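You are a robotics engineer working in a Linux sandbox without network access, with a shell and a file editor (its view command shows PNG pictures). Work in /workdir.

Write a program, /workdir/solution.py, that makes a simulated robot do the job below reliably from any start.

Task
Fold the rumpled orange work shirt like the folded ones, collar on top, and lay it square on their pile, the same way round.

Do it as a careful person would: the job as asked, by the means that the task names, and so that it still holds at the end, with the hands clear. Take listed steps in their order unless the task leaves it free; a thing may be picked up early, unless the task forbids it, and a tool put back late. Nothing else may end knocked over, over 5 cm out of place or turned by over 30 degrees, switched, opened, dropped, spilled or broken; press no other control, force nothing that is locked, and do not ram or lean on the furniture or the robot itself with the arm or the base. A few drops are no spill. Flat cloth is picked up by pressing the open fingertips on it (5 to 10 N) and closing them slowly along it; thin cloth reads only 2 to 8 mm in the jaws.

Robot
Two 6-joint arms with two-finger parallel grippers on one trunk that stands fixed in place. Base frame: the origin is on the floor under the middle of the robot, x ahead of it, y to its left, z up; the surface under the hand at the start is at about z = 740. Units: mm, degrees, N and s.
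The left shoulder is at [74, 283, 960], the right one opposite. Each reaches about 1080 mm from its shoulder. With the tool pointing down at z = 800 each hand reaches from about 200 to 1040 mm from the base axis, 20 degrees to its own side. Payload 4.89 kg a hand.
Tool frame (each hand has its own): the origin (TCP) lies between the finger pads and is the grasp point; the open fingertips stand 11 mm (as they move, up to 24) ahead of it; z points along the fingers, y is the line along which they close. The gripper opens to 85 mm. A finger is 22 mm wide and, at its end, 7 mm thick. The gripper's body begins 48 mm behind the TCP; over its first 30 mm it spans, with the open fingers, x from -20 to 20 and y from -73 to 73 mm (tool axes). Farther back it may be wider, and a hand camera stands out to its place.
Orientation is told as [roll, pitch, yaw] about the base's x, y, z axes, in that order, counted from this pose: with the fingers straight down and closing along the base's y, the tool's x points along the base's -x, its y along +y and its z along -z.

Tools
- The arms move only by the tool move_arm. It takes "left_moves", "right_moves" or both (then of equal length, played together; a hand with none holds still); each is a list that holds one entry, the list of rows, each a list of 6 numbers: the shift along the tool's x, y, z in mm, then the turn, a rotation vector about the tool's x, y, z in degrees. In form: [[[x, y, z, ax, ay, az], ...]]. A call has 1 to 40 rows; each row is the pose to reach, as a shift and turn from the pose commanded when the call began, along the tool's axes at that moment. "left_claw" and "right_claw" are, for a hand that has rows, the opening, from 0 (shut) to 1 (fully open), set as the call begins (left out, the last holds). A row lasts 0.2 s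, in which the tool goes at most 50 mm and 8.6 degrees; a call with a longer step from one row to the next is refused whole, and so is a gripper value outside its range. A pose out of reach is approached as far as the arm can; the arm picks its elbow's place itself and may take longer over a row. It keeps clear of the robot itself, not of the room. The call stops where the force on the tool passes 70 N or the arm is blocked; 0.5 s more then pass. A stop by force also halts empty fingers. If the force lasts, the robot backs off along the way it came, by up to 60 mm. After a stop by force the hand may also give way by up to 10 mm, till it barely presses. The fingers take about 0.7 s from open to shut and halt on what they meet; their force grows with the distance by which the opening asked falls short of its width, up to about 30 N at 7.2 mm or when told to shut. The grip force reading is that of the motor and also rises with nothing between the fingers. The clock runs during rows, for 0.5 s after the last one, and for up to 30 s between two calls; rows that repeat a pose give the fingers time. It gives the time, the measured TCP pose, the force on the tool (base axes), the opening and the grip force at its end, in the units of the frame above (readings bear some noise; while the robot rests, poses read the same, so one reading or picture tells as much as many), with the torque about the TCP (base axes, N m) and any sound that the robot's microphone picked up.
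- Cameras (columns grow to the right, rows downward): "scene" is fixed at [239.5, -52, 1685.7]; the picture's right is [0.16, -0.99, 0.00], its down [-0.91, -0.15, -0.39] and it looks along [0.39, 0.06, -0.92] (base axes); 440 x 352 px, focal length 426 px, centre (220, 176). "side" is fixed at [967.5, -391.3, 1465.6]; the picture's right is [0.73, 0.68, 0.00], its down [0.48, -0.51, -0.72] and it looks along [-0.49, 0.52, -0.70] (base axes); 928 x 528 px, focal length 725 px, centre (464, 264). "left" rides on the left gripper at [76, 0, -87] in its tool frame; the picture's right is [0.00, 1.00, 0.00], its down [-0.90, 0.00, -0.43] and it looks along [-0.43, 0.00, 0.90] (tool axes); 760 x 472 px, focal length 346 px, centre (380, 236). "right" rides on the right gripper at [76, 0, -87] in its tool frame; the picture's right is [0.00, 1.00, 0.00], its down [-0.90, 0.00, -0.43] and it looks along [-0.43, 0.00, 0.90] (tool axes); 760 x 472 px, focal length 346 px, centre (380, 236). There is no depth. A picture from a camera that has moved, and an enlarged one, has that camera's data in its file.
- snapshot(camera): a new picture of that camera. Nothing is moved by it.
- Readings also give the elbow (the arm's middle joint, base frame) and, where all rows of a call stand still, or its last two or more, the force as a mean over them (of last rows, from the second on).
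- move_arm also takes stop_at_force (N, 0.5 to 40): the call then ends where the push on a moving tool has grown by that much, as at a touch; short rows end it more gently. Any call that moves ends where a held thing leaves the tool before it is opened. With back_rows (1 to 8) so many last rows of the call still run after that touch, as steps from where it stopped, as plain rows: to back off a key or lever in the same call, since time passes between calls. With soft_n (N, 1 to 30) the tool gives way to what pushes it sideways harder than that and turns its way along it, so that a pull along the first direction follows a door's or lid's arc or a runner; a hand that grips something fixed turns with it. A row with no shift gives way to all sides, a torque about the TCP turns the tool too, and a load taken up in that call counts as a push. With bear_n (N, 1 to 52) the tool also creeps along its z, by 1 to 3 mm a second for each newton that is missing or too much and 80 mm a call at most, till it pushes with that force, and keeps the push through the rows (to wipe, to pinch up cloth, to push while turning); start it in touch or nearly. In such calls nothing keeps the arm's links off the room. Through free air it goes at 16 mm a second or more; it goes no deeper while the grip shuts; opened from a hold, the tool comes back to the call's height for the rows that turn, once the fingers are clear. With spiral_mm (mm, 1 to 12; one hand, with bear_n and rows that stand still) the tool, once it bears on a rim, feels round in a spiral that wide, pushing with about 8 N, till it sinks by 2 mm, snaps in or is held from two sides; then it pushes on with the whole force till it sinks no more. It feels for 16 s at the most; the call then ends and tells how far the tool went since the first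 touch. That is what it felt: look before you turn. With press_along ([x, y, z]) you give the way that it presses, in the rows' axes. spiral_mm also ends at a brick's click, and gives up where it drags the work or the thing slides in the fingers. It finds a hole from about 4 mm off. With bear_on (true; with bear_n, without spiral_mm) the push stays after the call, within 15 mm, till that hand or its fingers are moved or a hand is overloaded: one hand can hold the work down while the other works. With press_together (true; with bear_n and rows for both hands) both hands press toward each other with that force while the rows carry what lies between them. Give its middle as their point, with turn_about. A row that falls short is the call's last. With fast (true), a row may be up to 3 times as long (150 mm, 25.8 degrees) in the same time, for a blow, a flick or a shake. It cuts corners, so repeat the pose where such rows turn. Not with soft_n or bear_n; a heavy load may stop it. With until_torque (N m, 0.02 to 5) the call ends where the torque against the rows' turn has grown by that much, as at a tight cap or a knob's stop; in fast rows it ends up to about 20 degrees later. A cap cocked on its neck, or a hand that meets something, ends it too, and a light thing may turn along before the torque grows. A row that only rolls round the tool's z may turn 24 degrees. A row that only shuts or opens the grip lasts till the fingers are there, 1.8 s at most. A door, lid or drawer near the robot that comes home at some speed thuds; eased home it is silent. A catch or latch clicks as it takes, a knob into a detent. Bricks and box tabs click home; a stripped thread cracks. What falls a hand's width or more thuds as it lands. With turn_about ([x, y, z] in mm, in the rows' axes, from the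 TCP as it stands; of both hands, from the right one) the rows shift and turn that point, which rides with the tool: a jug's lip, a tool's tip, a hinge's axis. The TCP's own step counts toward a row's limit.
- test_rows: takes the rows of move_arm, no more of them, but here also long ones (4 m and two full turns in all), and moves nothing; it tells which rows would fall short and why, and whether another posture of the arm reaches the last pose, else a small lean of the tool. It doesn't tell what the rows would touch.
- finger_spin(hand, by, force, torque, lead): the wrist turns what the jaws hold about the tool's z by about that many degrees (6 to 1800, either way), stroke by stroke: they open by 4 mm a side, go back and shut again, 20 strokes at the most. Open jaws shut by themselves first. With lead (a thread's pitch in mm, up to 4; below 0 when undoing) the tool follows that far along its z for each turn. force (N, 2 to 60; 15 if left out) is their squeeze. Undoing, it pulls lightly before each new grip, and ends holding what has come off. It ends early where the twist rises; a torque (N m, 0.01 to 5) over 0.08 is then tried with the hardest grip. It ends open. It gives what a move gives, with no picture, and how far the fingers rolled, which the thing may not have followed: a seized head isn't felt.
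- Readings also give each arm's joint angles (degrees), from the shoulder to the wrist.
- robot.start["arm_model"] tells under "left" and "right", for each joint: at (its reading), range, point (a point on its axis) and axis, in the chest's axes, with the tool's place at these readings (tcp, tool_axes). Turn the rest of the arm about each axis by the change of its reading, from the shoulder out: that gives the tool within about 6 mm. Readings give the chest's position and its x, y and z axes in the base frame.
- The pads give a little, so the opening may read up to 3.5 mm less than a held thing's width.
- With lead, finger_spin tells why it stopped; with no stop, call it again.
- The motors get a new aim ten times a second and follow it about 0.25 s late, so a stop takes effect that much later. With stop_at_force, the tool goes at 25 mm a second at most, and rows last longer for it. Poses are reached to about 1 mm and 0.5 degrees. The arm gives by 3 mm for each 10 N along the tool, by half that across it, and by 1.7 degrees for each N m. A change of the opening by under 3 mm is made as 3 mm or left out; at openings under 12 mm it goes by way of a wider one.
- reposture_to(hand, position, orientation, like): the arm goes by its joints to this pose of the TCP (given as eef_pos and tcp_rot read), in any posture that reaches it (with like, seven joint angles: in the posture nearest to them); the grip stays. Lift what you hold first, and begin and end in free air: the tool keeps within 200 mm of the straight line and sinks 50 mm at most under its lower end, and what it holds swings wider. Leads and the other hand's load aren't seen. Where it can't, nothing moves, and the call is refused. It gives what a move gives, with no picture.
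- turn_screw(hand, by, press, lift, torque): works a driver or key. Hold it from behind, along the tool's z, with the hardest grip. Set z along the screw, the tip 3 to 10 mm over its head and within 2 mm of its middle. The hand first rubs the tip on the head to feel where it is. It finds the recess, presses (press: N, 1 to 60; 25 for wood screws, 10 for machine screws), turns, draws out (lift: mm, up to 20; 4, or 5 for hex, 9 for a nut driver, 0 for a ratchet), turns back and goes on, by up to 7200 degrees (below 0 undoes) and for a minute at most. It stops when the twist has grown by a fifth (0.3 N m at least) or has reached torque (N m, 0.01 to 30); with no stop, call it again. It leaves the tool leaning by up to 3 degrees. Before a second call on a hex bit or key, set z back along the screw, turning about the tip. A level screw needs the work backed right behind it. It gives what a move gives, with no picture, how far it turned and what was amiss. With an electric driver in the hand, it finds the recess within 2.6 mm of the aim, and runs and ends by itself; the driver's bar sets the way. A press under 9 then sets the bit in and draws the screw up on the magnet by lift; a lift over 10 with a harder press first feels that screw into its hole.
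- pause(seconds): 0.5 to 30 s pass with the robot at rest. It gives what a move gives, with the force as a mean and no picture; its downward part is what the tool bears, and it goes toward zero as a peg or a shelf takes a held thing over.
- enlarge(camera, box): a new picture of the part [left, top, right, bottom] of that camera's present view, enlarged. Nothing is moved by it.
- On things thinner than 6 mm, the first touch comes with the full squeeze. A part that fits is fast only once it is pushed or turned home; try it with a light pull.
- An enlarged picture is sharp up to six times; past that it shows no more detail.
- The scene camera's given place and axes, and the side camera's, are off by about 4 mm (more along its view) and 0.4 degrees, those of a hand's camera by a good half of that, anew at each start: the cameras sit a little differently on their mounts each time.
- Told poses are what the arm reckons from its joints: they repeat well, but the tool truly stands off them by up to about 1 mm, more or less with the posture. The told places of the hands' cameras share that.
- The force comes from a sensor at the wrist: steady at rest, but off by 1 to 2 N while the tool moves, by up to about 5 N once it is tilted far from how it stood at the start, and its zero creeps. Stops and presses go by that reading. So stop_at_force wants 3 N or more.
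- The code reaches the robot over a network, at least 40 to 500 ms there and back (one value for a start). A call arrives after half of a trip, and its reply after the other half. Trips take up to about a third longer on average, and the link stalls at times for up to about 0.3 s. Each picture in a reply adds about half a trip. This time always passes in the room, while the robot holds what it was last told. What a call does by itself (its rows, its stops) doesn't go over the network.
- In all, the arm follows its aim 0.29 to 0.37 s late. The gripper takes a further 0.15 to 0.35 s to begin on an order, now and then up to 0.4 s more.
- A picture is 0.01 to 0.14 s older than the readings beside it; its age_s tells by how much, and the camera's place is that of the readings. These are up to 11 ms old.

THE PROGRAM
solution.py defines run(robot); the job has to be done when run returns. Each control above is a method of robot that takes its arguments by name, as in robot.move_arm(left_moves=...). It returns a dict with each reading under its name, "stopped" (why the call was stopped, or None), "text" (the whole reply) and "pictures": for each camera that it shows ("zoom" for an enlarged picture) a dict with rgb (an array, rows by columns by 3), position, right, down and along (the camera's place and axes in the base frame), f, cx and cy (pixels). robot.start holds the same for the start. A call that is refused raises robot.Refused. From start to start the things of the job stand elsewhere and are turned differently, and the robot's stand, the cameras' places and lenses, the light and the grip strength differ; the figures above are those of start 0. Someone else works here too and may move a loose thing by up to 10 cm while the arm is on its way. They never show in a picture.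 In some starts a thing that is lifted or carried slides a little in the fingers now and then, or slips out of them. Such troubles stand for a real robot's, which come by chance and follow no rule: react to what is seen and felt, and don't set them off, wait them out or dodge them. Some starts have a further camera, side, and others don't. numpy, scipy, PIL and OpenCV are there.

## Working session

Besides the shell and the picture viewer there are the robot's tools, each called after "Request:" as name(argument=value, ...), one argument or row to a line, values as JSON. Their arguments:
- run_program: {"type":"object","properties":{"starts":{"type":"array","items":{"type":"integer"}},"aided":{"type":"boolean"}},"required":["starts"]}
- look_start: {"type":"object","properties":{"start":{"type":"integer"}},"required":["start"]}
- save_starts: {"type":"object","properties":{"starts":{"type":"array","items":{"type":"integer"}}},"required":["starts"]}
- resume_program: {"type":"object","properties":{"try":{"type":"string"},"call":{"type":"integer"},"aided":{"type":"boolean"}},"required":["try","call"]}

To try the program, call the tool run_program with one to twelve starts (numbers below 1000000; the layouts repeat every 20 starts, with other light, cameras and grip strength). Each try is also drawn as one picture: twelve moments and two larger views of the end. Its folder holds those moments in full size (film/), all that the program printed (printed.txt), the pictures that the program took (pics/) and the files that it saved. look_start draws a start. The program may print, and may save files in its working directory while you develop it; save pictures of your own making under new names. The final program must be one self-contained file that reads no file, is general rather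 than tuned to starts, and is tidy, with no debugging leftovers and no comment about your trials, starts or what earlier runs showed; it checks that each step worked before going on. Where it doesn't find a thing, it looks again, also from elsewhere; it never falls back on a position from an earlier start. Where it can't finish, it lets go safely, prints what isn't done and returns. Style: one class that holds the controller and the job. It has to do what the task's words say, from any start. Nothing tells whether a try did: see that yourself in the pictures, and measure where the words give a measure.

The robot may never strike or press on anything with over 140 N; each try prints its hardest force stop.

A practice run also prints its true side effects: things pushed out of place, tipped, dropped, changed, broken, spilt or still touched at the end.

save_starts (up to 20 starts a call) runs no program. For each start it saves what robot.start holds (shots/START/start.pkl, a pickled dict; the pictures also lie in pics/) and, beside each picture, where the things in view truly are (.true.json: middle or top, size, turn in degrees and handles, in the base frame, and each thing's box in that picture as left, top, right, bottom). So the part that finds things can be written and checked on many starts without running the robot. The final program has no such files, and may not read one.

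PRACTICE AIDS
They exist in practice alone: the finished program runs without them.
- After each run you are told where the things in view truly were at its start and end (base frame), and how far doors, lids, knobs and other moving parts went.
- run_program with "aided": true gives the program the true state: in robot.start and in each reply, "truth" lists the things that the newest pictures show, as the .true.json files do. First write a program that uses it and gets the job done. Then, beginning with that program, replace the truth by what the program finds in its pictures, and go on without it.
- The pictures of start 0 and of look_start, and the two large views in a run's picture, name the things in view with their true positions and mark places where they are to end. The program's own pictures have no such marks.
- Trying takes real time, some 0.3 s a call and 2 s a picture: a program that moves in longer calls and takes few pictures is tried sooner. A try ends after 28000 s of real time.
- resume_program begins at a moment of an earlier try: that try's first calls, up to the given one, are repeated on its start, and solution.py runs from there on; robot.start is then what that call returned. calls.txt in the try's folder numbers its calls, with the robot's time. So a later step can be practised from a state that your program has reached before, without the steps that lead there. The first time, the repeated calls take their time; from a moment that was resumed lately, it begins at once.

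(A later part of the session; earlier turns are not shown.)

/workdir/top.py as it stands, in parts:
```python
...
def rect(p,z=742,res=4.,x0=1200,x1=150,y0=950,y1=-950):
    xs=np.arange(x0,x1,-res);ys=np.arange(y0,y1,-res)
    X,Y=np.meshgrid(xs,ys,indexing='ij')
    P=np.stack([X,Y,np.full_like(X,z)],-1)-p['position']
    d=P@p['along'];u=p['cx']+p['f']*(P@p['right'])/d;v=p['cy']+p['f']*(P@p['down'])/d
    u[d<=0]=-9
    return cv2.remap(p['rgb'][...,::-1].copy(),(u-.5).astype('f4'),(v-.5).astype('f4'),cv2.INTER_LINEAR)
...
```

View /workdir/m.png

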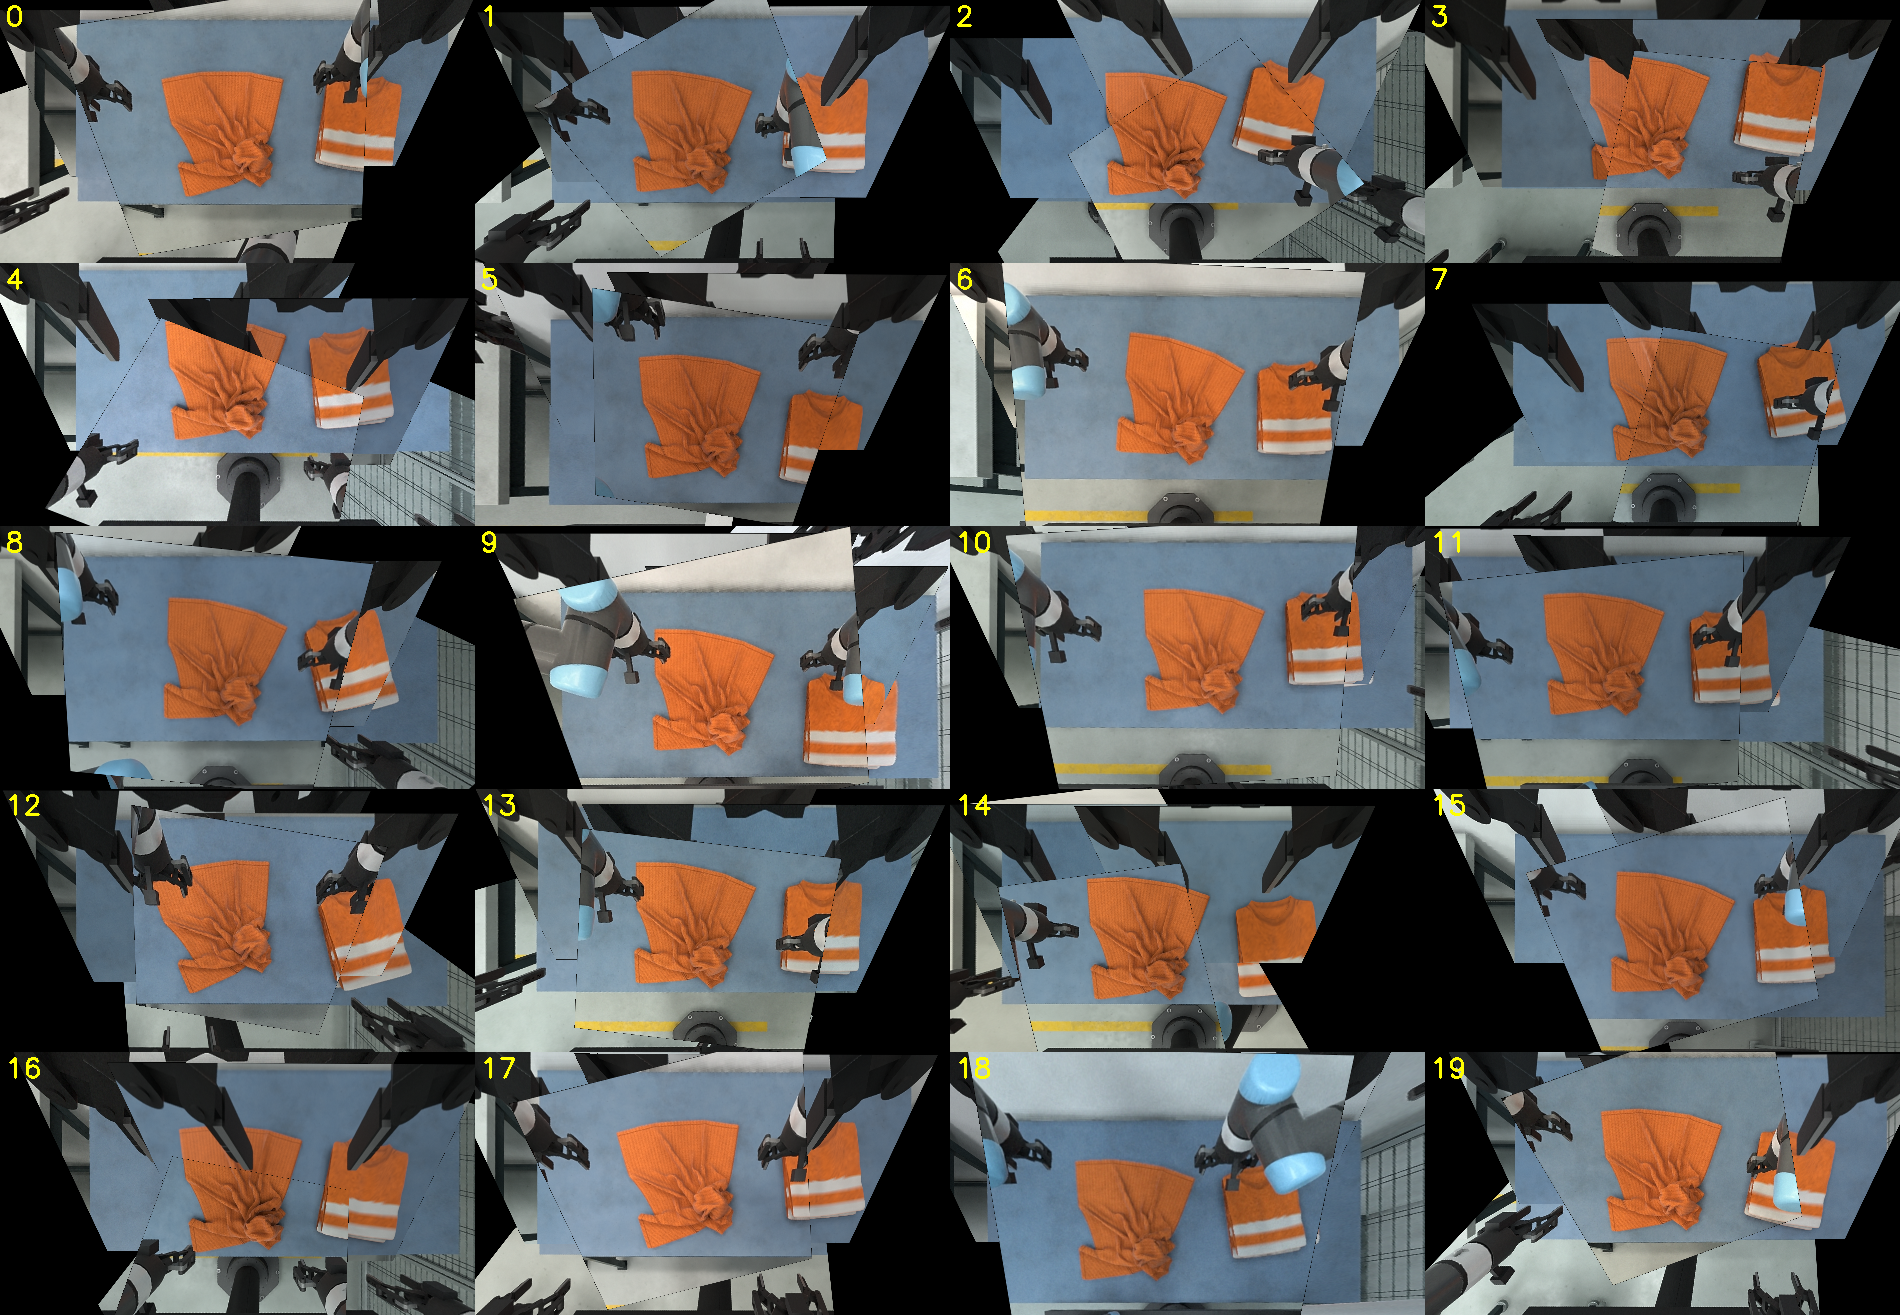

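```bash
mkdir -p /workdir/dev; cd /workdir; cat > dev/lib.py <<'E'
import time, pickle
import numpy as np, cv2
from scipy.spatial.transform import Rotation as Rot, Slerp
R0=np.diag([-1.,1,-1])
def ori(yaw=0,tilt=0,toward=0):
    """fingers down, turned by yaw, then leaned by tilt so that they point toward the azimuth"""
    a=np.radians(toward)
    ax=np.array([np.sin(a),-np.cos(a),0])
    return Rot.from_rotvec(ax*np.radians(tilt)).as_matrix()@Rot.from_euler('z',yaw,degrees=True).as_matrix()@R0
class C:
    def __init__(s,robot):
        s.r=robot; s.last=robot.start; s.n=0; s.t0=time.time()
    def pos(s,h): return np.array(s.last[h+'_eef_pos'],float)
    def rot(s,h): return Rot.from_euler('xyz',s.last[h+'_tcp_rot'],degrees=True).as_matrix()@R0
    def log(s,tag=''):
        l=s.last
        print(f"[{tag}] t={l['time_s']} real={time.time()-s.t0:.0f} stop={l['stopped']}",*(f"\n     {h[0]} {l[h+'_eef_pos']} {l[h+'_tcp_rot']} F{l[h+'_wrist_force']} o={l[h+'_opening']} g={l[h+'_finger_force']}" for h in('left','right')))
    def truth(s):
        for t in s.tr or []:
            print('   T',{k:v for k,v in t.items() if k not in('box',)})
    def path(s,ways,speed=200,turn=40,hold=0,claw=None,ease=True,**kw):
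        """ways: hand -> list of (pos,R)"""
        P={h:[s.pos(h)]+[np.array(p,float) if p is not None else s.pos(h) for p,_ in w] for h,w in ways.items()}
        Q={}
        for h,w in ways.items():
            q=[s.rot(h)]
            for _,R in w: q.append(q[-1] if R is None else R)
            Q[h]=Rot.from_matrix(np.array(q))
        n=len(next(iter(P.values())))
        dt=np.full(n-1,1e-3)
        for h in ways:
            dt=np.maximum(dt,np.linalg.norm(np.diff(P[h],axis=0),axis=1)/speed)
            dt=np.maximum(dt,np.degrees((Q[h][:-1].inv()*Q[h][1:]).magnitude())/turn)
        T=np.r_[0,np.cumsum(dt)]
        k=max(1,int(np.ceil(T[-1]/0.2)))
        ts=np.r_[np.linspace(0,T[-1],k+1)[1:],[T[-1]]*hold]
        ts=np.minimum(ts,T[-1])
        poses={h:list(zip(np.stack([np.interp(ts,T,np.array(P[h])[:,i]) for i in range(3)],1),Slerp(T,Q[h])(ts).as_matrix())) for h in ways}
        return s.play(poses,claw,**kw)
    def play(s,poses,claw=None,**kw):
        n=len(next(iter(poses.values())))
        for i in range(0,n,40):
            a=dict(kw)
            for h,ps in poses.items():
                p0,Rr=s.pos(h),s.rot(h)
                a[h+'_moves']=[[np.r_[Rr.T@(p-p0),Rot.from_matrix(Rr.T@R).as_rotvec(degrees=True)].round(2).tolist() for p,R in ps[i:i+40]]]
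                if claw is not None and i==0: a[h+'_claw']=float(claw[h] if isinstance(claw,dict) else claw)
            s.last=s.r.move_arm(**a)
            if s.last['stopped']: break
        return s.last
    def go(s,speed=240,**kw):
        ways={h:[kw.pop(h)] for h in('left','right') if h in kw}
        return s.path(ways,speed,**kw)
    def still(s,hands,n,claw=None,**kw):
        a=dict(kw)
        for h in hands:
            a[h+'_moves']=[[[0]*6]*n]
            if claw is not None: a[h+'_claw']=float(claw)
        s.last=s.r.move_arm(**a); return s.last
    def snap(s,cam,name=None):
        r=s.r.snapshot(camera=cam); p=r['pictures'][cam]; s.tr=r.get('truth')
        s.n+=1
        pickle.dump(p,open(f"p{s.n:02d}_{name or ''}_{cam}.pkl",'wb'))
        return p
E
cat > dev/e1.py <<'E'
def run(robot):
    c=C(robot)
    print(robot.start.get('truth'))
    c.go(left=([858,275,790],ori(0)),right=([860,-152,790],ori(0)),claw=0.55); c.log('above')
    print(c.last['text']); print(c.last.keys(), c.last['pictures'].keys())
    c.snap('left','above')
    for h in('left','right'):
        c.path({h:[(c.pos(h)-[0,0,45],None)]},speed=25,stop_at_force=4); c.log('touch')
    c.still(['left','right'],3,bear_n=7); c.log('bear')
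    c.still(['left','right'],8,claw=0,bear_n=7); c.log('shut'); print(c.last['text'])
    c.go(left=([858,275,860],None),right=([860,-152,860],None),speed=100); c.log('lift')
    c.snap('left','lift');c.snap('side','lift');c.snap('scene','lift'); c.truth()
E
cat > mk.sh <<'E'
#!/bin/bash
cat /workdir/dev/lib.py /workdir/dev/$1.py > /workdir/solution.py; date
E
chmod +x mk.sh; ./mk.sh e1
```

```text
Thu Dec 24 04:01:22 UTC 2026
```

Request:
run_program(
  starts=[0],
  aided=true,
)

```text
start 0: the program ran to its end; ended at 19 s after 10 calls; force stops 0; side effects: work shirt is still touched; picture: runs/002_start0/film.png
truly, at the start (base frame, mm): orange work shirt middle [629.0, 27.0, 759.0], its own corners (two of the hem, then the upper outer ends) [[885.0, 308.0, 742.0], [886.0, -183.0, 742.0], [582.0, -128.0, 741.0], [421.0, 181.0, 741.0]], the middle of its top edge [500.0, -132.0, 747.0], 52% lying open; folded work shirt middle [710.0, -471.0, 769.0], turned -97.0 degrees; folded work shirt middle [715.0, -471.0, 749.0], turned -99.0 degrees
truly, at the end (base frame, mm): orange work shirt middle [634.0, 29.0, 771.0], its own corners (two of the hem, then the upper outer ends) [[877.0, 290.0, 824.0], [881.0, -167.0, 829.0], [582.0, -128.0, 741.0], [421.0, 181.0, 741.0]], the middle of its top edge [500.0, -132.0, 746.0], 50% lying open; folded work shirt middle [710.0, -471.0, 769.0], turned -97.0 degrees; folded work shirt middle [715.0, -471.0, 749.0], turned -99.0 degrees
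.0, 0.0] F[-0.2, 0.0, -0.3] o=47.1 g=0.0
[touch] t=7.2 real=17 stop=stopped in row 8 (right hand): the force on the tool changed by as much as was asked; the commanded pose now lies on the row's line, as far along as the tool got 
     l [857.8, 275.4, 764.5] [-0.1, 0.0, 0.0] F[0.0, -0.2, 0.7] o=47.1 g=0.6 
     r [859.6, -151.1, 763.4] [0.1, 0.0, 0.0] F[0.0, -0.3, 2.2] o=47.1 g=0.7
[bear] t=9.2 real=28 stop=None 
     l [858.2, 274.9, 763.6] [-0.2, -0.1, -0.2] F[-1.9, -0.3, 7.4] o=46.4 g=1.3 
     r [859.6, -150.9, 762.9] [0.2, -0.1, 0.0] F[-0.7, -0.4, 5.3] o=47.7 g=0.4
[shut] t=16.3 real=70 stop=None 
     l [858.4, 274.6, 766.7] [-0.2, -0.3, 0.0] F[-0.1, -2.3, 7.0] o=4.0 g=9.0 
     r [860.0, -149.9, 766.0] [0.2, -0.3, 0.0] F[-1.6, 1.7, 7.2] o=3.6 g=29.6
time_s: 16.3
left_eef_pos: [858.4, 274.6, 766.7]
left_tcp_rot: [-0.2, -0.3, 0.0]
left_wrist_force: [-0.1, -2.3, 7.0]
left_mean force: [-0.21, -2.26, 6.99]
left_ft_torque: [-0.1, 0.02, 0.01]
left_opening: 4.0
left_finger_force: 9.0
left_joint angles: [0.8, 56.6, 0.0, 61.9, 118.7, 89.8, 0.7]
left_elbow: [414.2, 408.1, 1194.1]
right_eef_pos: [860.0, -149.9, 766.0]
right_tcp_rot: [0.2, -0.3, 0.0]
right_wrist_force: [-1.6, 1.7, 7.2]
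right_mean force: [-1.48, 1.64, 7.16]
right_ft_torque: [0.11, 0.0, 0.04]
right_opening: 3.6
right_finger_force: 29.6
right_joint angles: [9.5, 61.4, 0.0, 52.1, 113.9, 89.9, 9.5]
right_elbow: [426.9, -352.0, 1163.1]
left joints allow a turn about the tool's z of: [170.0, -170.0]
right joints allow a turn about the tool's z of: [160.0, -180.0]
chest position: [-0.4, -0.0, 960.0]
chest axes: [[1.0, 0.0, 0.0005], [0.0, 1.0, 0.0], [-0.0005, 0.0, 1.0]]
[lift] t=18.8 real=84 stop=None 
     l [858.4, 275.8, 854.5] [-0.2, 0.1, 0.0] F[0.1, -1.4, -0.4] o=3.6 g=9.1 
     r [860.2, -152.6, 856.0] [0.1, -0.2, 0.0] F[-0.2, 1.2, -0.2] o=3.6 g=29.7
   T {'name': 'orange work shirt', 'centre': [634.0, 29.0, 771.0], 'corners': [[491.0, -128.0, 742.0], [881.0, -167.0, 829.0], [886.0, 285.0, 833.0], [420.0, 208.0, 742.0]], 'top_z': 850.0, 'own_corners': [[877.0, 290.0, 824.0], [881.0, -167.0, 829.0], [582.0, -128.0, 741.0], [421.0, 181.0, 741.0]], 'lies_open': 0.5, 'neck': [500.0, -132.0, 746.0]}
   T {'name': 'folded work shirt', 'centre': [710.0, -471.0, 769.0], 'size': [286.0, 372.0, 20.0], 'yaw': -97.0, 'tilt': 0, 'foot_top_z': [760.0, 779.0]}
   T {'name': 'folded work shirt', 'centre': [715.0, -471.0, 749.0], 'size': [286.0, 372.0, 20.0], 'yaw': -99.0, 'tilt': 0, 'foot_top_z': [736.0, 762.0]}
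```

```bash
cd /workdir; ls -R runs/002_start0; head -40 runs/002_start0/printed.txt | cut -c1-300; cat runs/002_start0/calls.txt | cut -c1-200
```

```text
runs/002_start0:
calls.txt
film
film.png
p01_above_left.pkl
p02_lift_left.pkl
p03_lift_side.pkl
p04_lift_scene.pkl
pics
printed.txt
solution.py

runs/002_start0/film:
00_0s.png
01_0s.png
02_5s.png
03_5s.png
04_5s.png
05_16s.png
06_16s.png
07_19s.png
08_19s.png
09_19s.png
10_19s.png
11_19s.png

runs/002_start0/pics:
000_left.json
000_left.png
000_right.json
000_right.png
000_scene.json
000_scene.png
000_side.json
000_side.png
002_left.json
002_left.png
010_left.json
010_left.png
011_side.json
011_side.png
012_scene.json
012_scene.png
[{'name': 'orange work shirt', 'centre': [629.0, 27.0, 759.0], 'corners': [[491.0, -128.0, 742.0], [886.0, -183.0, 742.0], [885.0, 308.0, 742.0], [420.0, 208.0, 742.0]], 'top_z': 852.0, 'own_corners': [[885.0, 308.0, 742.0], [886.0, -183.0, 742.0], [582.0, -128.0, 741.0], [421.0, 181.0, 741.0]], 'li
[above] t=2.9 real=2 stop=None 
     l [857.6, 274.9, 791.0] [-0.1, 0.1, 0.0] F[-0.1, 0.0, -0.6] o=47.1 g=0.1 
     r [859.6, -151.1, 790.6] [0.0, 0.0, 0.0] F[-0.1, 0.0, 0.0] o=47.1 g=0.2
time_s: 2.9
left_eef_pos: [857.6, 274.9, 791.0]
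left_tcp_rot: [-0.1, 0.1, 0.0]
left_wrist_force: [-0.1, 0.0, -0.6]
left_ft_torque: [0.0, -0.01, 0.0]
left_opening: 47.1
left_finger_force: 0.1
left_joint angles: [0.8, 54.8, 0.0, 61.2, 115.9, 89.9, 0.7]
left_elbow: [407.2, 407.9, 1205.0]
right_eef_pos: [859.6, -151.1, 790.6]
right_tcp_rot: [0.0, 0.0, 0.0]
right_wrist_force: [-0.1, 0.0, 0.0]
right_ft_torque: [0.01, -0.02, -0.01]
right_opening: 47.1
right_finger_force: 0.2
right_joint angles: [9.4, 59.8, 0.0, 51.3, 111.1, 90.0, 9.5]
right_elbow: [421.0, -353.0, 1174.0]
left joints allow a turn about the tool's z of: [170.0, -170.0]
right joints allow a turn about the tool's z of: [160.0, -180.0]
chest position: [0.0, -0.0, 960.0]
chest axes: [[1.0, 0.0, 0.0], [0.0, 1.0, 0.0], [0.0, 0.0, 1.0]]
dict_keys(['stopped', 'text', 'time_s', 'left_eef_pos', 'left_tcp_rot', 'left_wrist_force', 'left_ft_torque', 'left_opening', 'left_finger_force', 'left_joint angles', 'left_elbow', 'right_eef_pos', 'right_tcp_rot', 'right_wrist_force', 'right_ft_torque', 'right_opening', 'right_finger_force', 'righ
[touch] t=5.1 real=8 stop=stopped in row 8 (left hand): the force on the tool changed by as much as was asked; the commanded pose now lies on the row's line, as far along as the tool got 
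     l [858.0, 275.4, 764.1] [-0.2, 0.1, -0.1] F[-0.1, -0.1, 1.6] o=47.1 g=0.1 
     r [859.7, -151.2, 790.8] [0.0, 0.0, 0.0] F[-0.2, 0.0, -0.3] o=47.1 g=0.0
[touch] t=7.2 real=17 stop=stopped in row 8 (right hand): the force on the tool changed by as much as was asked; the commanded pose now lies on the row's line, as far along as the tool got 
     l [857.8, 275.4, 764.5] [-0.1, 0.0, 0.0] F[0.0, -0.2, 0.7] o=47.1 g=0.6 
     r [859.6, -151.1, 763.4] [0.1, 0.0, 0.0] F[0.0, -0.3, 2.2] o=47.1 g=0.7
[bear] t=9.2 real=28 stop=None 
     l [858.2, 274.9, 763.6] [-0.2, -0.1, -0.2] F[-1.9, -0.3, 7.4] o=46.4 g=1.3 
     r [859.6, -150.9, 762.9] [0.2, -0.1, 0.0] F[-0.7, -0.4, 5.3] o=47.7 g=0.4
[shut] t=16.3 real=70 stop=None 
     l [858.4, 274.6, 766.7] [-0.2, -0.3, 0.0] F[-0.1, -2.3, 7.0] o=4.0 g=9.0 
     r [860.0, -149.9, 766.0] [0.2, -0.3, 0.0] F[-1.6, 1.7, 7.2] o=3.6 g=29.6
time_s: 16.3
left_eef_pos: [858.4, 274.6, 766.7]
1 2.9 s move_arm
2 3.0 s snapshot
3 5.1 s move_arm
4 7.2 s move_arm
5 9.2 s move_arm
6 16.3 s move_arm
7 18.8 s move_arm
8 18.9 s snapshot
9 18.9 s snapshot
10 19.0 s snapshot
```

View /workdir/runs/002_start0/film.png

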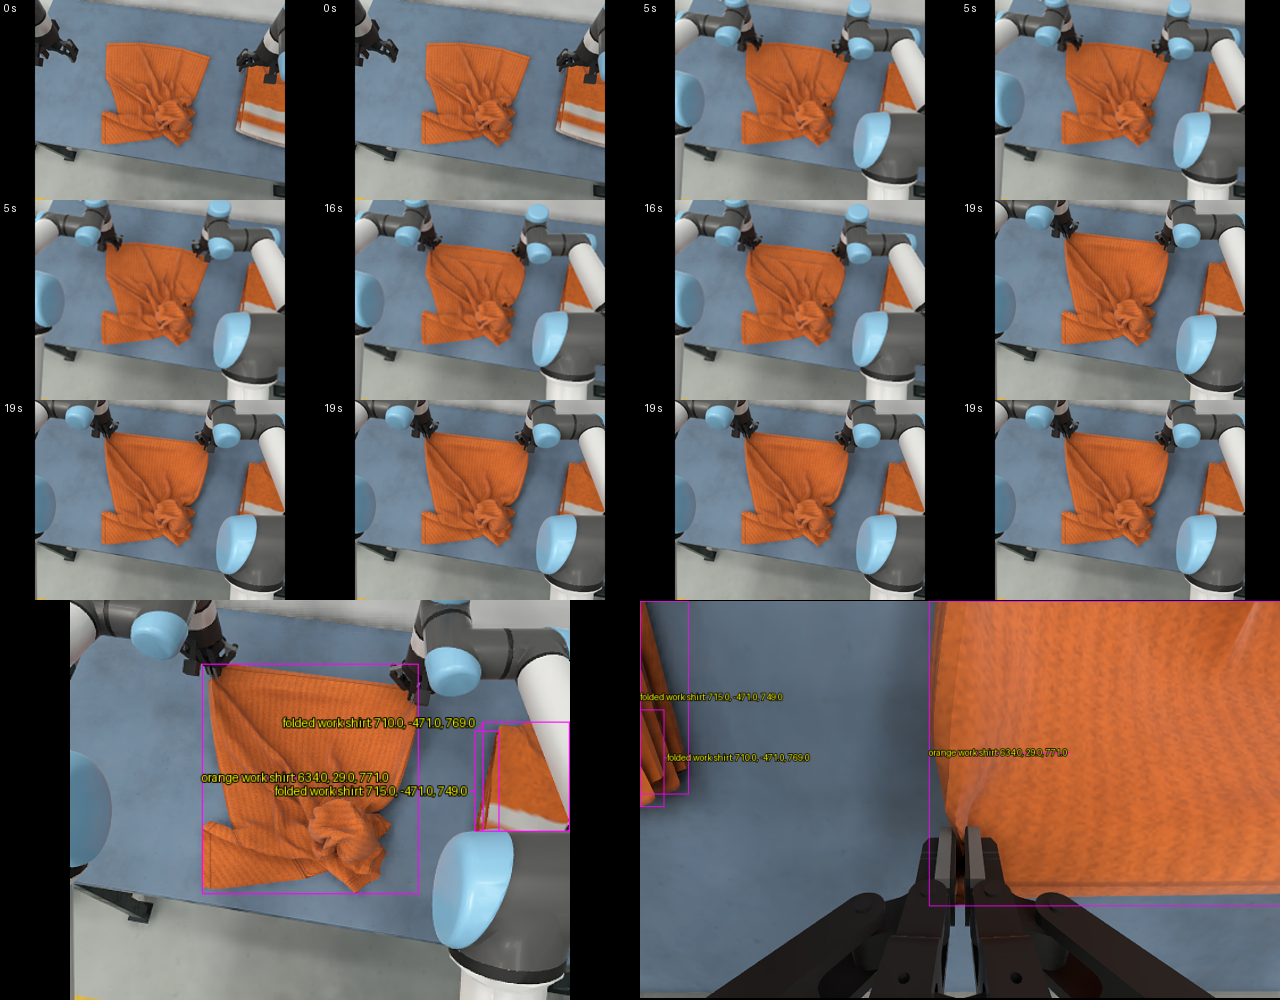

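```bash
cd /workdir; cat > sheet.py <<'E'
import sys,cv2,numpy as np,glob,os
# usage: sheet.py cols width files...
cols=int(sys.argv[1]);w=int(sys.argv[2]);fs=sys.argv[3:]
ims=[]
for f in fs:
    im=cv2.imread(f); im=cv2.resize(im,(w,int(im.shape[0]*w/im.shape[1])),interpolation=cv2.INTER_AREA if w<im.shape[1] else cv2.INTER_CUBIC)
    cv2.putText(im,os.path.basename(f)[:-4],(4,16),0,0.55,(0,255,255),1,cv2.LINE_AA); ims.append(im)
rows=[]
for i in range(0,len(ims),cols):
    r=ims[i:i+cols];h=max(x.shape[0] for x in r)
    r=[np.pad(x,((0,h-x.shape[0]),(0,0),(0,0))) for x in r]+[np.zeros((h,w,3),'u1')]*(cols-len(r))
    rows.append(np.hstack(r))
cv2.imwrite('/workdir/m.png',np.vstack(rows))
E
python3 sheet.py 2 700 runs/002_start0/pics/0{02_left,10_left,11_side}.png shots/14/pics/000_side.png
```

```text
(no output)
```

View /workdir/m.png

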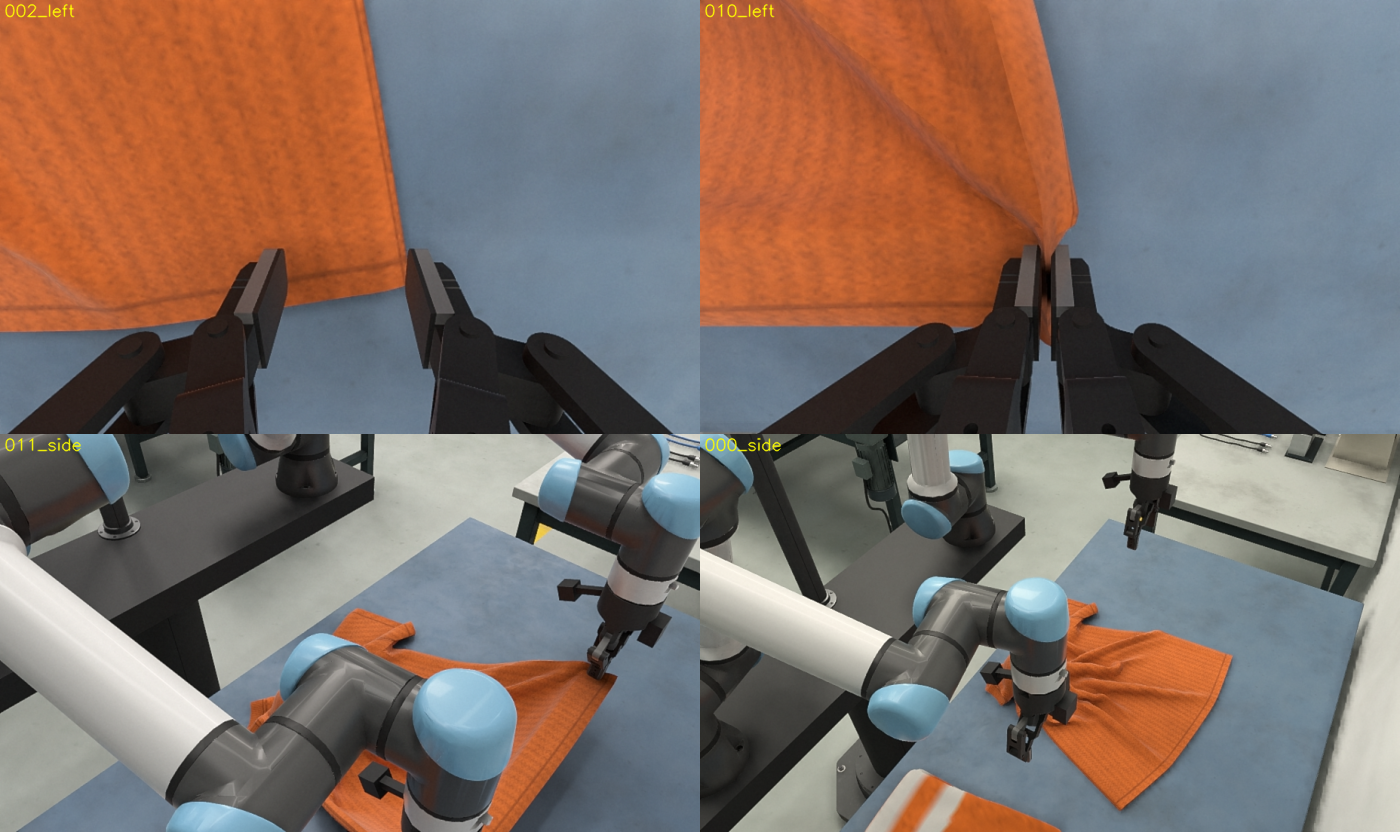

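```bash
cd /workdir; cat > dev/e2.py <<'E'
def run(robot):
    c=C(robot)
    def both(x,yc,z,t,hw=205): return dict(left=([x,yc+hw,z],ori(0,t,0)),right=([x,yc-hw,z],ori(0,t,0)))
    def seq(*ws,**kw): return c.path({h:[w[h] for w in ws] for h in('left','right')},**kw)
    seq(both(740,80,1200,35),both(640,150,1500,75),speed=240); c.log('up')
    c.snap('side','up');c.snap('scene','up'); c.truth(); c.snap('left','up')
E
./mk.sh e2
```

```text
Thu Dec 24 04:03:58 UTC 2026
```

Request:
resume_program(
  try="002_start0",
  call=7,
  aided=true,
)

```text
start 0: the program ran to its end; ended at 23 s after 4 calls; force stops 0; side effects: work shirt is still touched; picture: runs/003_start0/film.png
truly, at the start (base frame, mm): orange work shirt middle [629.0, 27.0, 759.0], its own corners (two of the hem, then the upper outer ends) [[885.0, 308.0, 742.0], [886.0, -183.0, 742.0], [582.0, -128.0, 741.0], [421.0, 181.0, 741.0]], the middle of its top edge [500.0, -132.0, 747.0], 52% lying open; folded work shirt middle [710.0, -471.0, 769.0], turned -97.0 degrees; folded work shirt middle [715.0, -471.0, 749.0], turned -99.0 degrees
truly, at the end (base frame, mm): orange work shirt middle [657.0, 151.0, 1157.0], its own corners (two of the hem, then the upper outer ends) [[674.0, 367.0, 1510.0], [673.0, -70.0, 1512.0], [663.0, -94.0, 946.0], [676.0, 399.0, 948.0]], the middle of its top edge [646.0, 148.0, 848.0], 11% lying open
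[up] t=22.7 real=21 stop=None 
     l [638.8, 354.1, 1500.1] [0.9, -75.2, -1.0] F[-0.7, -1.0, -1.7] o=3.6 g=8.3 
     r [642.8, -55.1, 1500.4] [0.0, -74.5, 0.0] F[1.4, 2.4, -0.3] o=3.6 g=29.6
   T {'name': 'orange work shirt', 'centre': [654.0, 151.0, 1157.0], 'corners': [[610.0, -113.0, 946.0], [658.0, -92.0, 956.0], [686.0, 398.0, 1084.0], [599.0, 419.0, 947.0]], 'top_z': 1526.0, 'own_corners': [[674.0, 368.0, 1510.0], [673.0, -70.0, 1512.0], [645.0, -100.0, 946.0], [661.0, 404.0, 947.0]], 'lies_open': 0.12, 'neck': [640.0, 148.0, 848.0]}
```

```bash
cd /workdir; ls runs/003_start0/pics runs/003_start0/film; cat runs/003_start0/calls.txt; python3 sheet.py 2 700 $(ls runs/003_start0/pics/*.png | tail -3) $(ls runs/003_start0/film/*.png | tail -1)
```

```text
runs/003_start0/film:
00_0s.png
01_0s.png
02_5s.png
03_5s.png
04_16s.png
05_16s.png
06_23s.png
07_23s.png
08_23s.png
09_23s.png
10_23s.png
11_23s.png

runs/003_start0/pics:
013_side.json
013_side.png
014_scene.json
014_scene.png
015_left.json
015_left.png
1 2.9 s move_arm
2 3.0 s snapshot
3 5.1 s move_arm
4 7.2 s move_arm
5 9.2 s move_arm
6 16.3 s move_arm
7 18.8 s move_arm
8 22.7 s move_arm
9 22.8 s snapshot
10 22.9 s snapshot
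11 22.9 s snapshot
```

View /workdir/m.png

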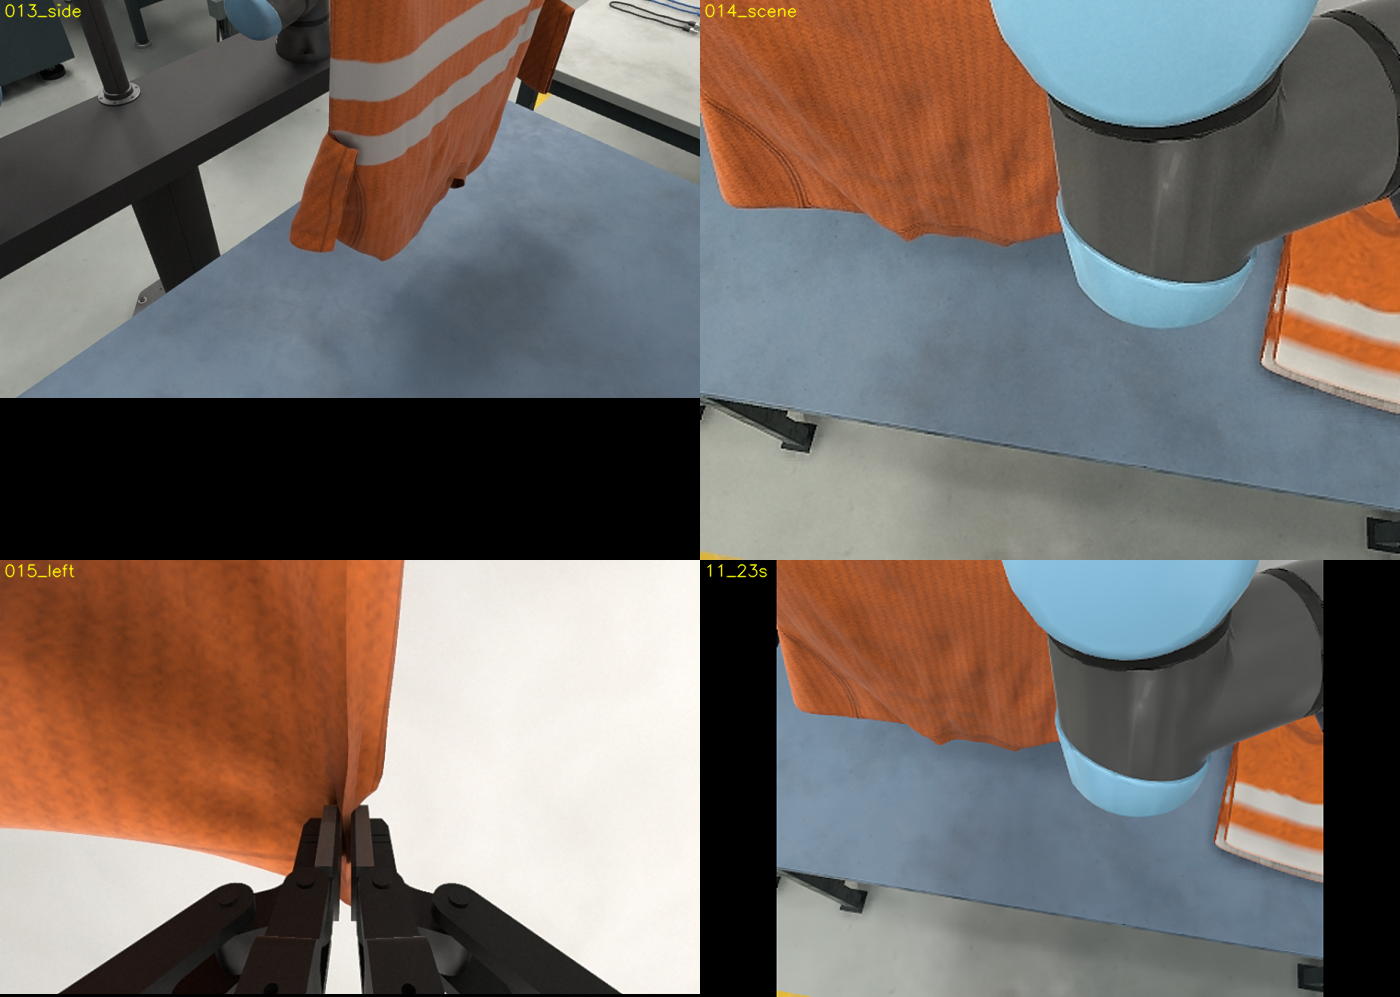

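```bash
cd /workdir; cat > dev/e3.py <<'E'
def run(robot):
    c=C(robot)
    def both(x,yc,z,t,hw=205): return dict(left=([x,yc+hw,z],ori(0,t,0)),right=([x,yc-hw,z],ori(0,t,0)))
    def seq(*ws,**kw): return c.path({h:[w[h] for w in ws] for h in('left','right')},**kw)
    seq(both(420,150,1440,60),both(430,150,1380,55),speed=240); c.log('back')
    c.snap('side','up')
    seq(both(560,150,1200,45),both(760,150,980,35),both(950,150,830,30),both(1020,150,775,30),speed=240); c.log('laid')
    c.snap('side','up');c.snap('scene','up'); c.truth()
E
./mk.sh e3
```

```text
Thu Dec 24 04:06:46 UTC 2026
```

Request:
resume_program(
  try="003_start0",
  call=8,
  aided=true,
)

```text
start 0: the program ran to its end; ended at 31 s after 5 calls; force stops 0; side effects: work shirt is still touched; picture: runs/004_start0/film.png
truly, at the start (base frame, mm): orange work shirt middle [629.0, 27.0, 759.0], its own corners (two of the hem, then the upper outer ends) [[885.0, 308.0, 742.0], [886.0, -183.0, 742.0], [582.0, -128.0, 741.0], [421.0, 181.0, 741.0]], the middle of its top edge [500.0, -132.0, 747.0], 52% lying open; folded work shirt middle [710.0, -471.0, 769.0], turned -97.0 degrees; folded work shirt middle [715.0, -471.0, 749.0], turned -99.0 degrees
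truly, at the end (base frame, mm): orange work shirt middle [702.0, 147.0, 744.0], its own corners (two of the hem, then the upper outer ends) [[1052.0, 369.0, 757.0], [1051.0, -73.0, 763.0], [527.0, -119.0, 741.0], [545.0, 385.0, 741.0]], the middle of its top edge [390.0, 145.0, 742.0], 93% lying open
[back] t=25.6 real=12 stop=None 
     l [430.2, 354.1, 1381.1] [-0.4, -55.0, 0.5] F[0.3, -1.0, -1.1] o=3.6 g=8.4 
     r [430.8, -54.9, 1378.7] [-0.1, -55.2, 0.3] F[0.5, 2.0, -0.3] o=3.6 g=29.6
[laid] t=31.2 real=42 stop=None 
     l [1019.3, 355.1, 773.6] [0.1, -29.9, -0.2] F[0.0, -0.7, -0.2] o=3.6 g=9.1 
     r [1020.1, -58.0, 775.6] [0.0, -30.1, -0.2] F[0.0, 0.9, 0.3] o=3.6 g=30.0
   T {'name': 'orange work shirt', 'centre': [702.0, 147.0, 744.0], 'corners': [[496.0, -147.0, 750.0], [1051.0, -73.0, 763.0], [1052.0, 369.0, 757.0], [476.0, 421.0, 749.0]], 'top_z': 782.0, 'own_corners': [[1052.0, 369.0, 757.0], [1051.0, -73.0, 763.0], [527.0, -119.0, 741.0], [544.0, 385.0, 741.0]], 'lies_open': 0.93, 'neck': [390.0, 145.0, 742.0]}
```

```bash
cd /workdir; R=$(ls -d runs/* | tail -1); python3 sheet.py 2 700 $(ls $R/pics/*.png | tail -3) $(ls $R/film/*.png | tail -1)
```

```text
(no output)
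```

View /workdir/m.png

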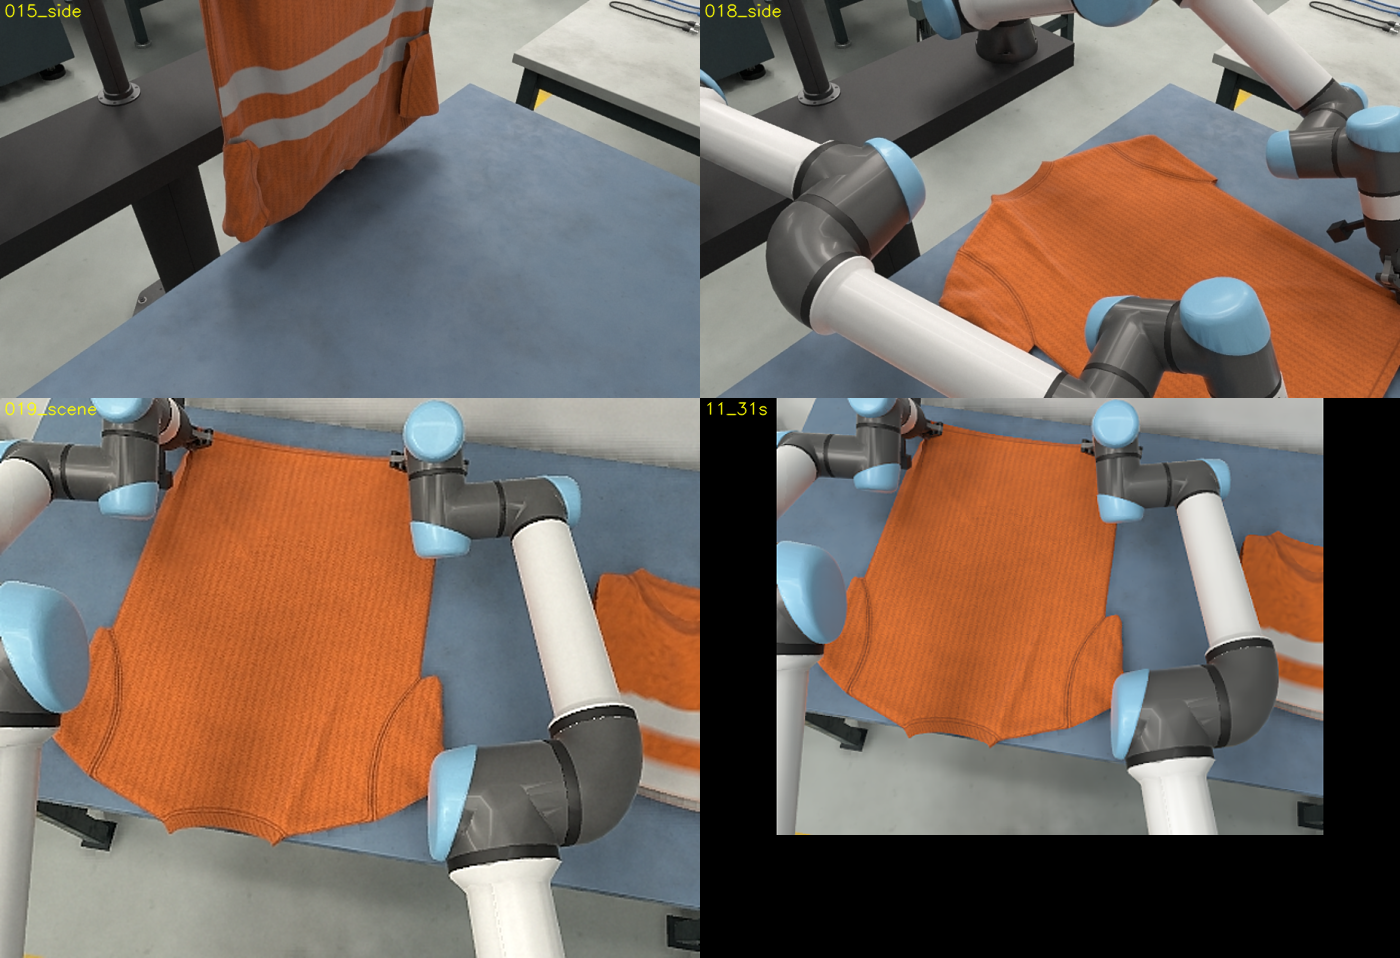

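```bash
cd /workdir; cat > lay.py <<'E'
import pickle,json,numpy as np,cv2
from top import rect
L=[]
for s in range(20):
    d=pickle.load(open(f'shots/{s}/start.pkl','rb'))
    for c in d['pictures']:
        for t in json.load(open(f'shots/{s}/pics/000_{c}.true.json'))['things']:
            if t['name'].startswith('folded') and t['centre'][2]>760: P=t
            if t['name'].startswith('orange'): S=t
    m=0
    for c,p in d['pictures'].items():
        im=rect(p,740,4.,1300,100,1100,-1100); h=cv2.cvtColor(cv2.GaussianBlur(im,(3,3),0),cv2.COLOR_BGR2HSV)
        b=((abs(h[...,0].astype(int)-106)<8)&(h[...,1]>45)&(h[...,2]>60)).astype('u1')
        if c in('left','right','scene'): m=m|cv2.morphologyEx(b,cv2.MORPH_OPEN,np.ones((5,5)))
    r=np.where(m.sum(1)>110)[0];q=np.where(m.sum(0)>50)[0]
    tb=(1300-4*r.max(),1300-4*r.min(),1100-4*q.max(),1100-4*q.min())
    a=np.radians(P['yaw']+90);u=np.array([np.cos(a),np.sin(a)]);v=np.array([-u[1],u[0]]);c=np.array(P['centre'][:2])
    print(s,'table',[int(x) for x in tb],'pile',c,P['yaw']+90,'L:',[round(np.linalg.norm(c+128*v+k*u-[60,420])) for k in(-170,0,100,150)],'nr',round(np.linalg.norm(c-128*v-170*u-[60,420])),'R:',round(np.linalg.norm(c-128*v+150*u-[60,-420])),
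      'hem',round(np.linalg.norm(np.array(S['own_corners'][0][:2])-[60,420])),round(np.linalg.norm(np.array(S['own_corners'][1][:2])-[60,-420])))
    L.append(dict(table=tb,c=c,a=P['yaw']+90,S=S))
pickle.dump(L,open('lay.pkl','wb'))
E
python3 lay.py
cat > dev/e4.py <<'E'
TZ=740
def tip(p,R,d=23): return (np.array(p,float)-R[:,2]*d,R)
def run(robot):
    c=C(robot); H=['left','right']
    R=ori(0,30,0)
    c.go(left=([1000,357,768],R),right=([1000,-60,768],R)) if 0 else None
    c.go(left=([1020,357,769],R),right=([1020,-60,769],R))
    c.still(H,4,claw=0.6); c.log('open')
    c.go(left=([980,370,850],R),right=([980,-75,850],R),claw=0.33); c.log('up')
    c.snap('left','rel');c.snap('right','rel');c.truth()
    oc=[t for t in c.tr if t['name'].startswith('orange')][0]['own_corners']
    a=np.array(oc[0])+[-18,-17,0];b=np.array(oc[1])+[-18,11,0]
    a[2]=b[2]=TZ+12
    R=ori(0,33,0)
    c.go(left=tip(a,R),right=tip(b,R)); c.log('down')
    pa=(R.T@[0,0,-1]).tolist()
    c.still(H,1,bear_n=7,press_along=pa); c.log('bear')
    c.still(H,1,claw=0,bear_n=7,press_along=pa); c.log('shut')
    c.go(left=tip(a+[0,-5,25],R),right=tip(b+[0,5,25],R)); c.log('lift')
    c.snap('left','lift');c.snap('right','lift');c.truth()
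E
./mk.sh e4; cat runs/004_start0/calls.txt | tail -6
```

```text
0 table [388, 1120, -764, 648] pile [ 710. -471.] -7.0 L: [894, 1013, 1090, 1129] nr 1101 R: 808 hem 833 859
1 table [396, 1140, -836, 648] pile [ 700. -436.] -2.0 L: [864, 972, 1044, 1081] nr 1083 R: 799 hem 858 811
2 table [392, 1132, -752, 748] pile [ 750. -348.] -14.0 L: [820, 967, 1056, 1102] nr 984 R: 809 hem 848 799
3 table [448, 1160, -748, 644] pile [ 774. -449.] -8.0 L: [913, 1042, 1123, 1165] nr 1106 R: 863 hem 913 856
4 table [440, 1172, -732, 648] pile [ 737. -434.] 7.0 L: [895, 983, 1044, 1076] nr 1130 R: 850 hem 918 883
5 table [244, 984, -752, 648] pile [ 491. -420.] -7.0 L: [746, 841, 908, 943] nr 978 R: 583 hem 765 732
6 table [348, 1072, -840, 644] pile [ 628. -426.] 2.0 L: [824, 913, 975, 1009] nr 1059 R: 734 hem 891 738
7 table [392, 1088, -828, 600] pile [ 702. -536.] 12.0 L: [976, 1034, 1079, 1105] nr 1224 R: 842 hem 857 794
8 table [344, 1080, -632, 708] pile [ 656. -427.] 15.0 L: [865, 917, 960, 985] nr 1116 R: 779 hem 862 763
9 table [208, 932, -772, 596] pile [ 417. -513.] -2.0 L: [822, 883, 931, 958] nr 1071 R: 551 hem 747 636
10 table [396, 1136, -888, 596] pile [ 751. -522.] 5.0 L: [974, 1061, 1121, 1153] nr 1208 R: 879 hem 909 802
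11 table [348, 1084, -588, 856] pile [ 673. -249.] 6.0 L: [706, 808, 878, 915] nr 934 R: 778 hem 858 889
12 table [344, 1092, -720, 648] pile [ 629. -480.] 16.0 L: [903, 943, 979, 1000] nr 1157 R: 762 hem 767 890
13 table [392, 1124, -728, 700] pile [ 650. -423.] -2.0 L: [827, 930, 999, 1036] nr 1051 R: 748 hem 854 784
14 table [344, 1076, -580, 744] pile [ 575. -339.] 6.0 L: [730, 807, 864, 896] nr 973 R: 678 hem 778 785
15 table [284, 1024, -844, 592] pile [ 622. -498.] 5.0 L: [891, 963, 1017, 1046] nr 1135 R: 748 hem 850 714
16 table [388, 1132, -816, 592] pile [ 645. -483.] -9.0 L: [868, 984, 1060, 1099] nr 1079 R: 744 hem 844 798
17 table [388, 1128, -728, 704] pile [ 723. -419.] 7.0 L: [875, 962, 1023, 1056] nr 1111 R: 834 hem 821 908
18 table [200, 940, -588, 804] pile [ 565. -294.] 10.0 L: [693, 761, 815, 845] nr 941 R: 675 hem 703 740
19 table [456, 1180, -892, 592] pile [ 693. -502.] -11.0 L: [908, 1033, 1112, 1152] nr 1107 R: 792 hem 917 859
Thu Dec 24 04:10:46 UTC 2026
8 22.7 s move_arm
9 25.6 s move_arm
10 25.7 s snapshot
11 31.2 s move_arm
12 31.2 s snapshot
13 31.4 s snapshot
```

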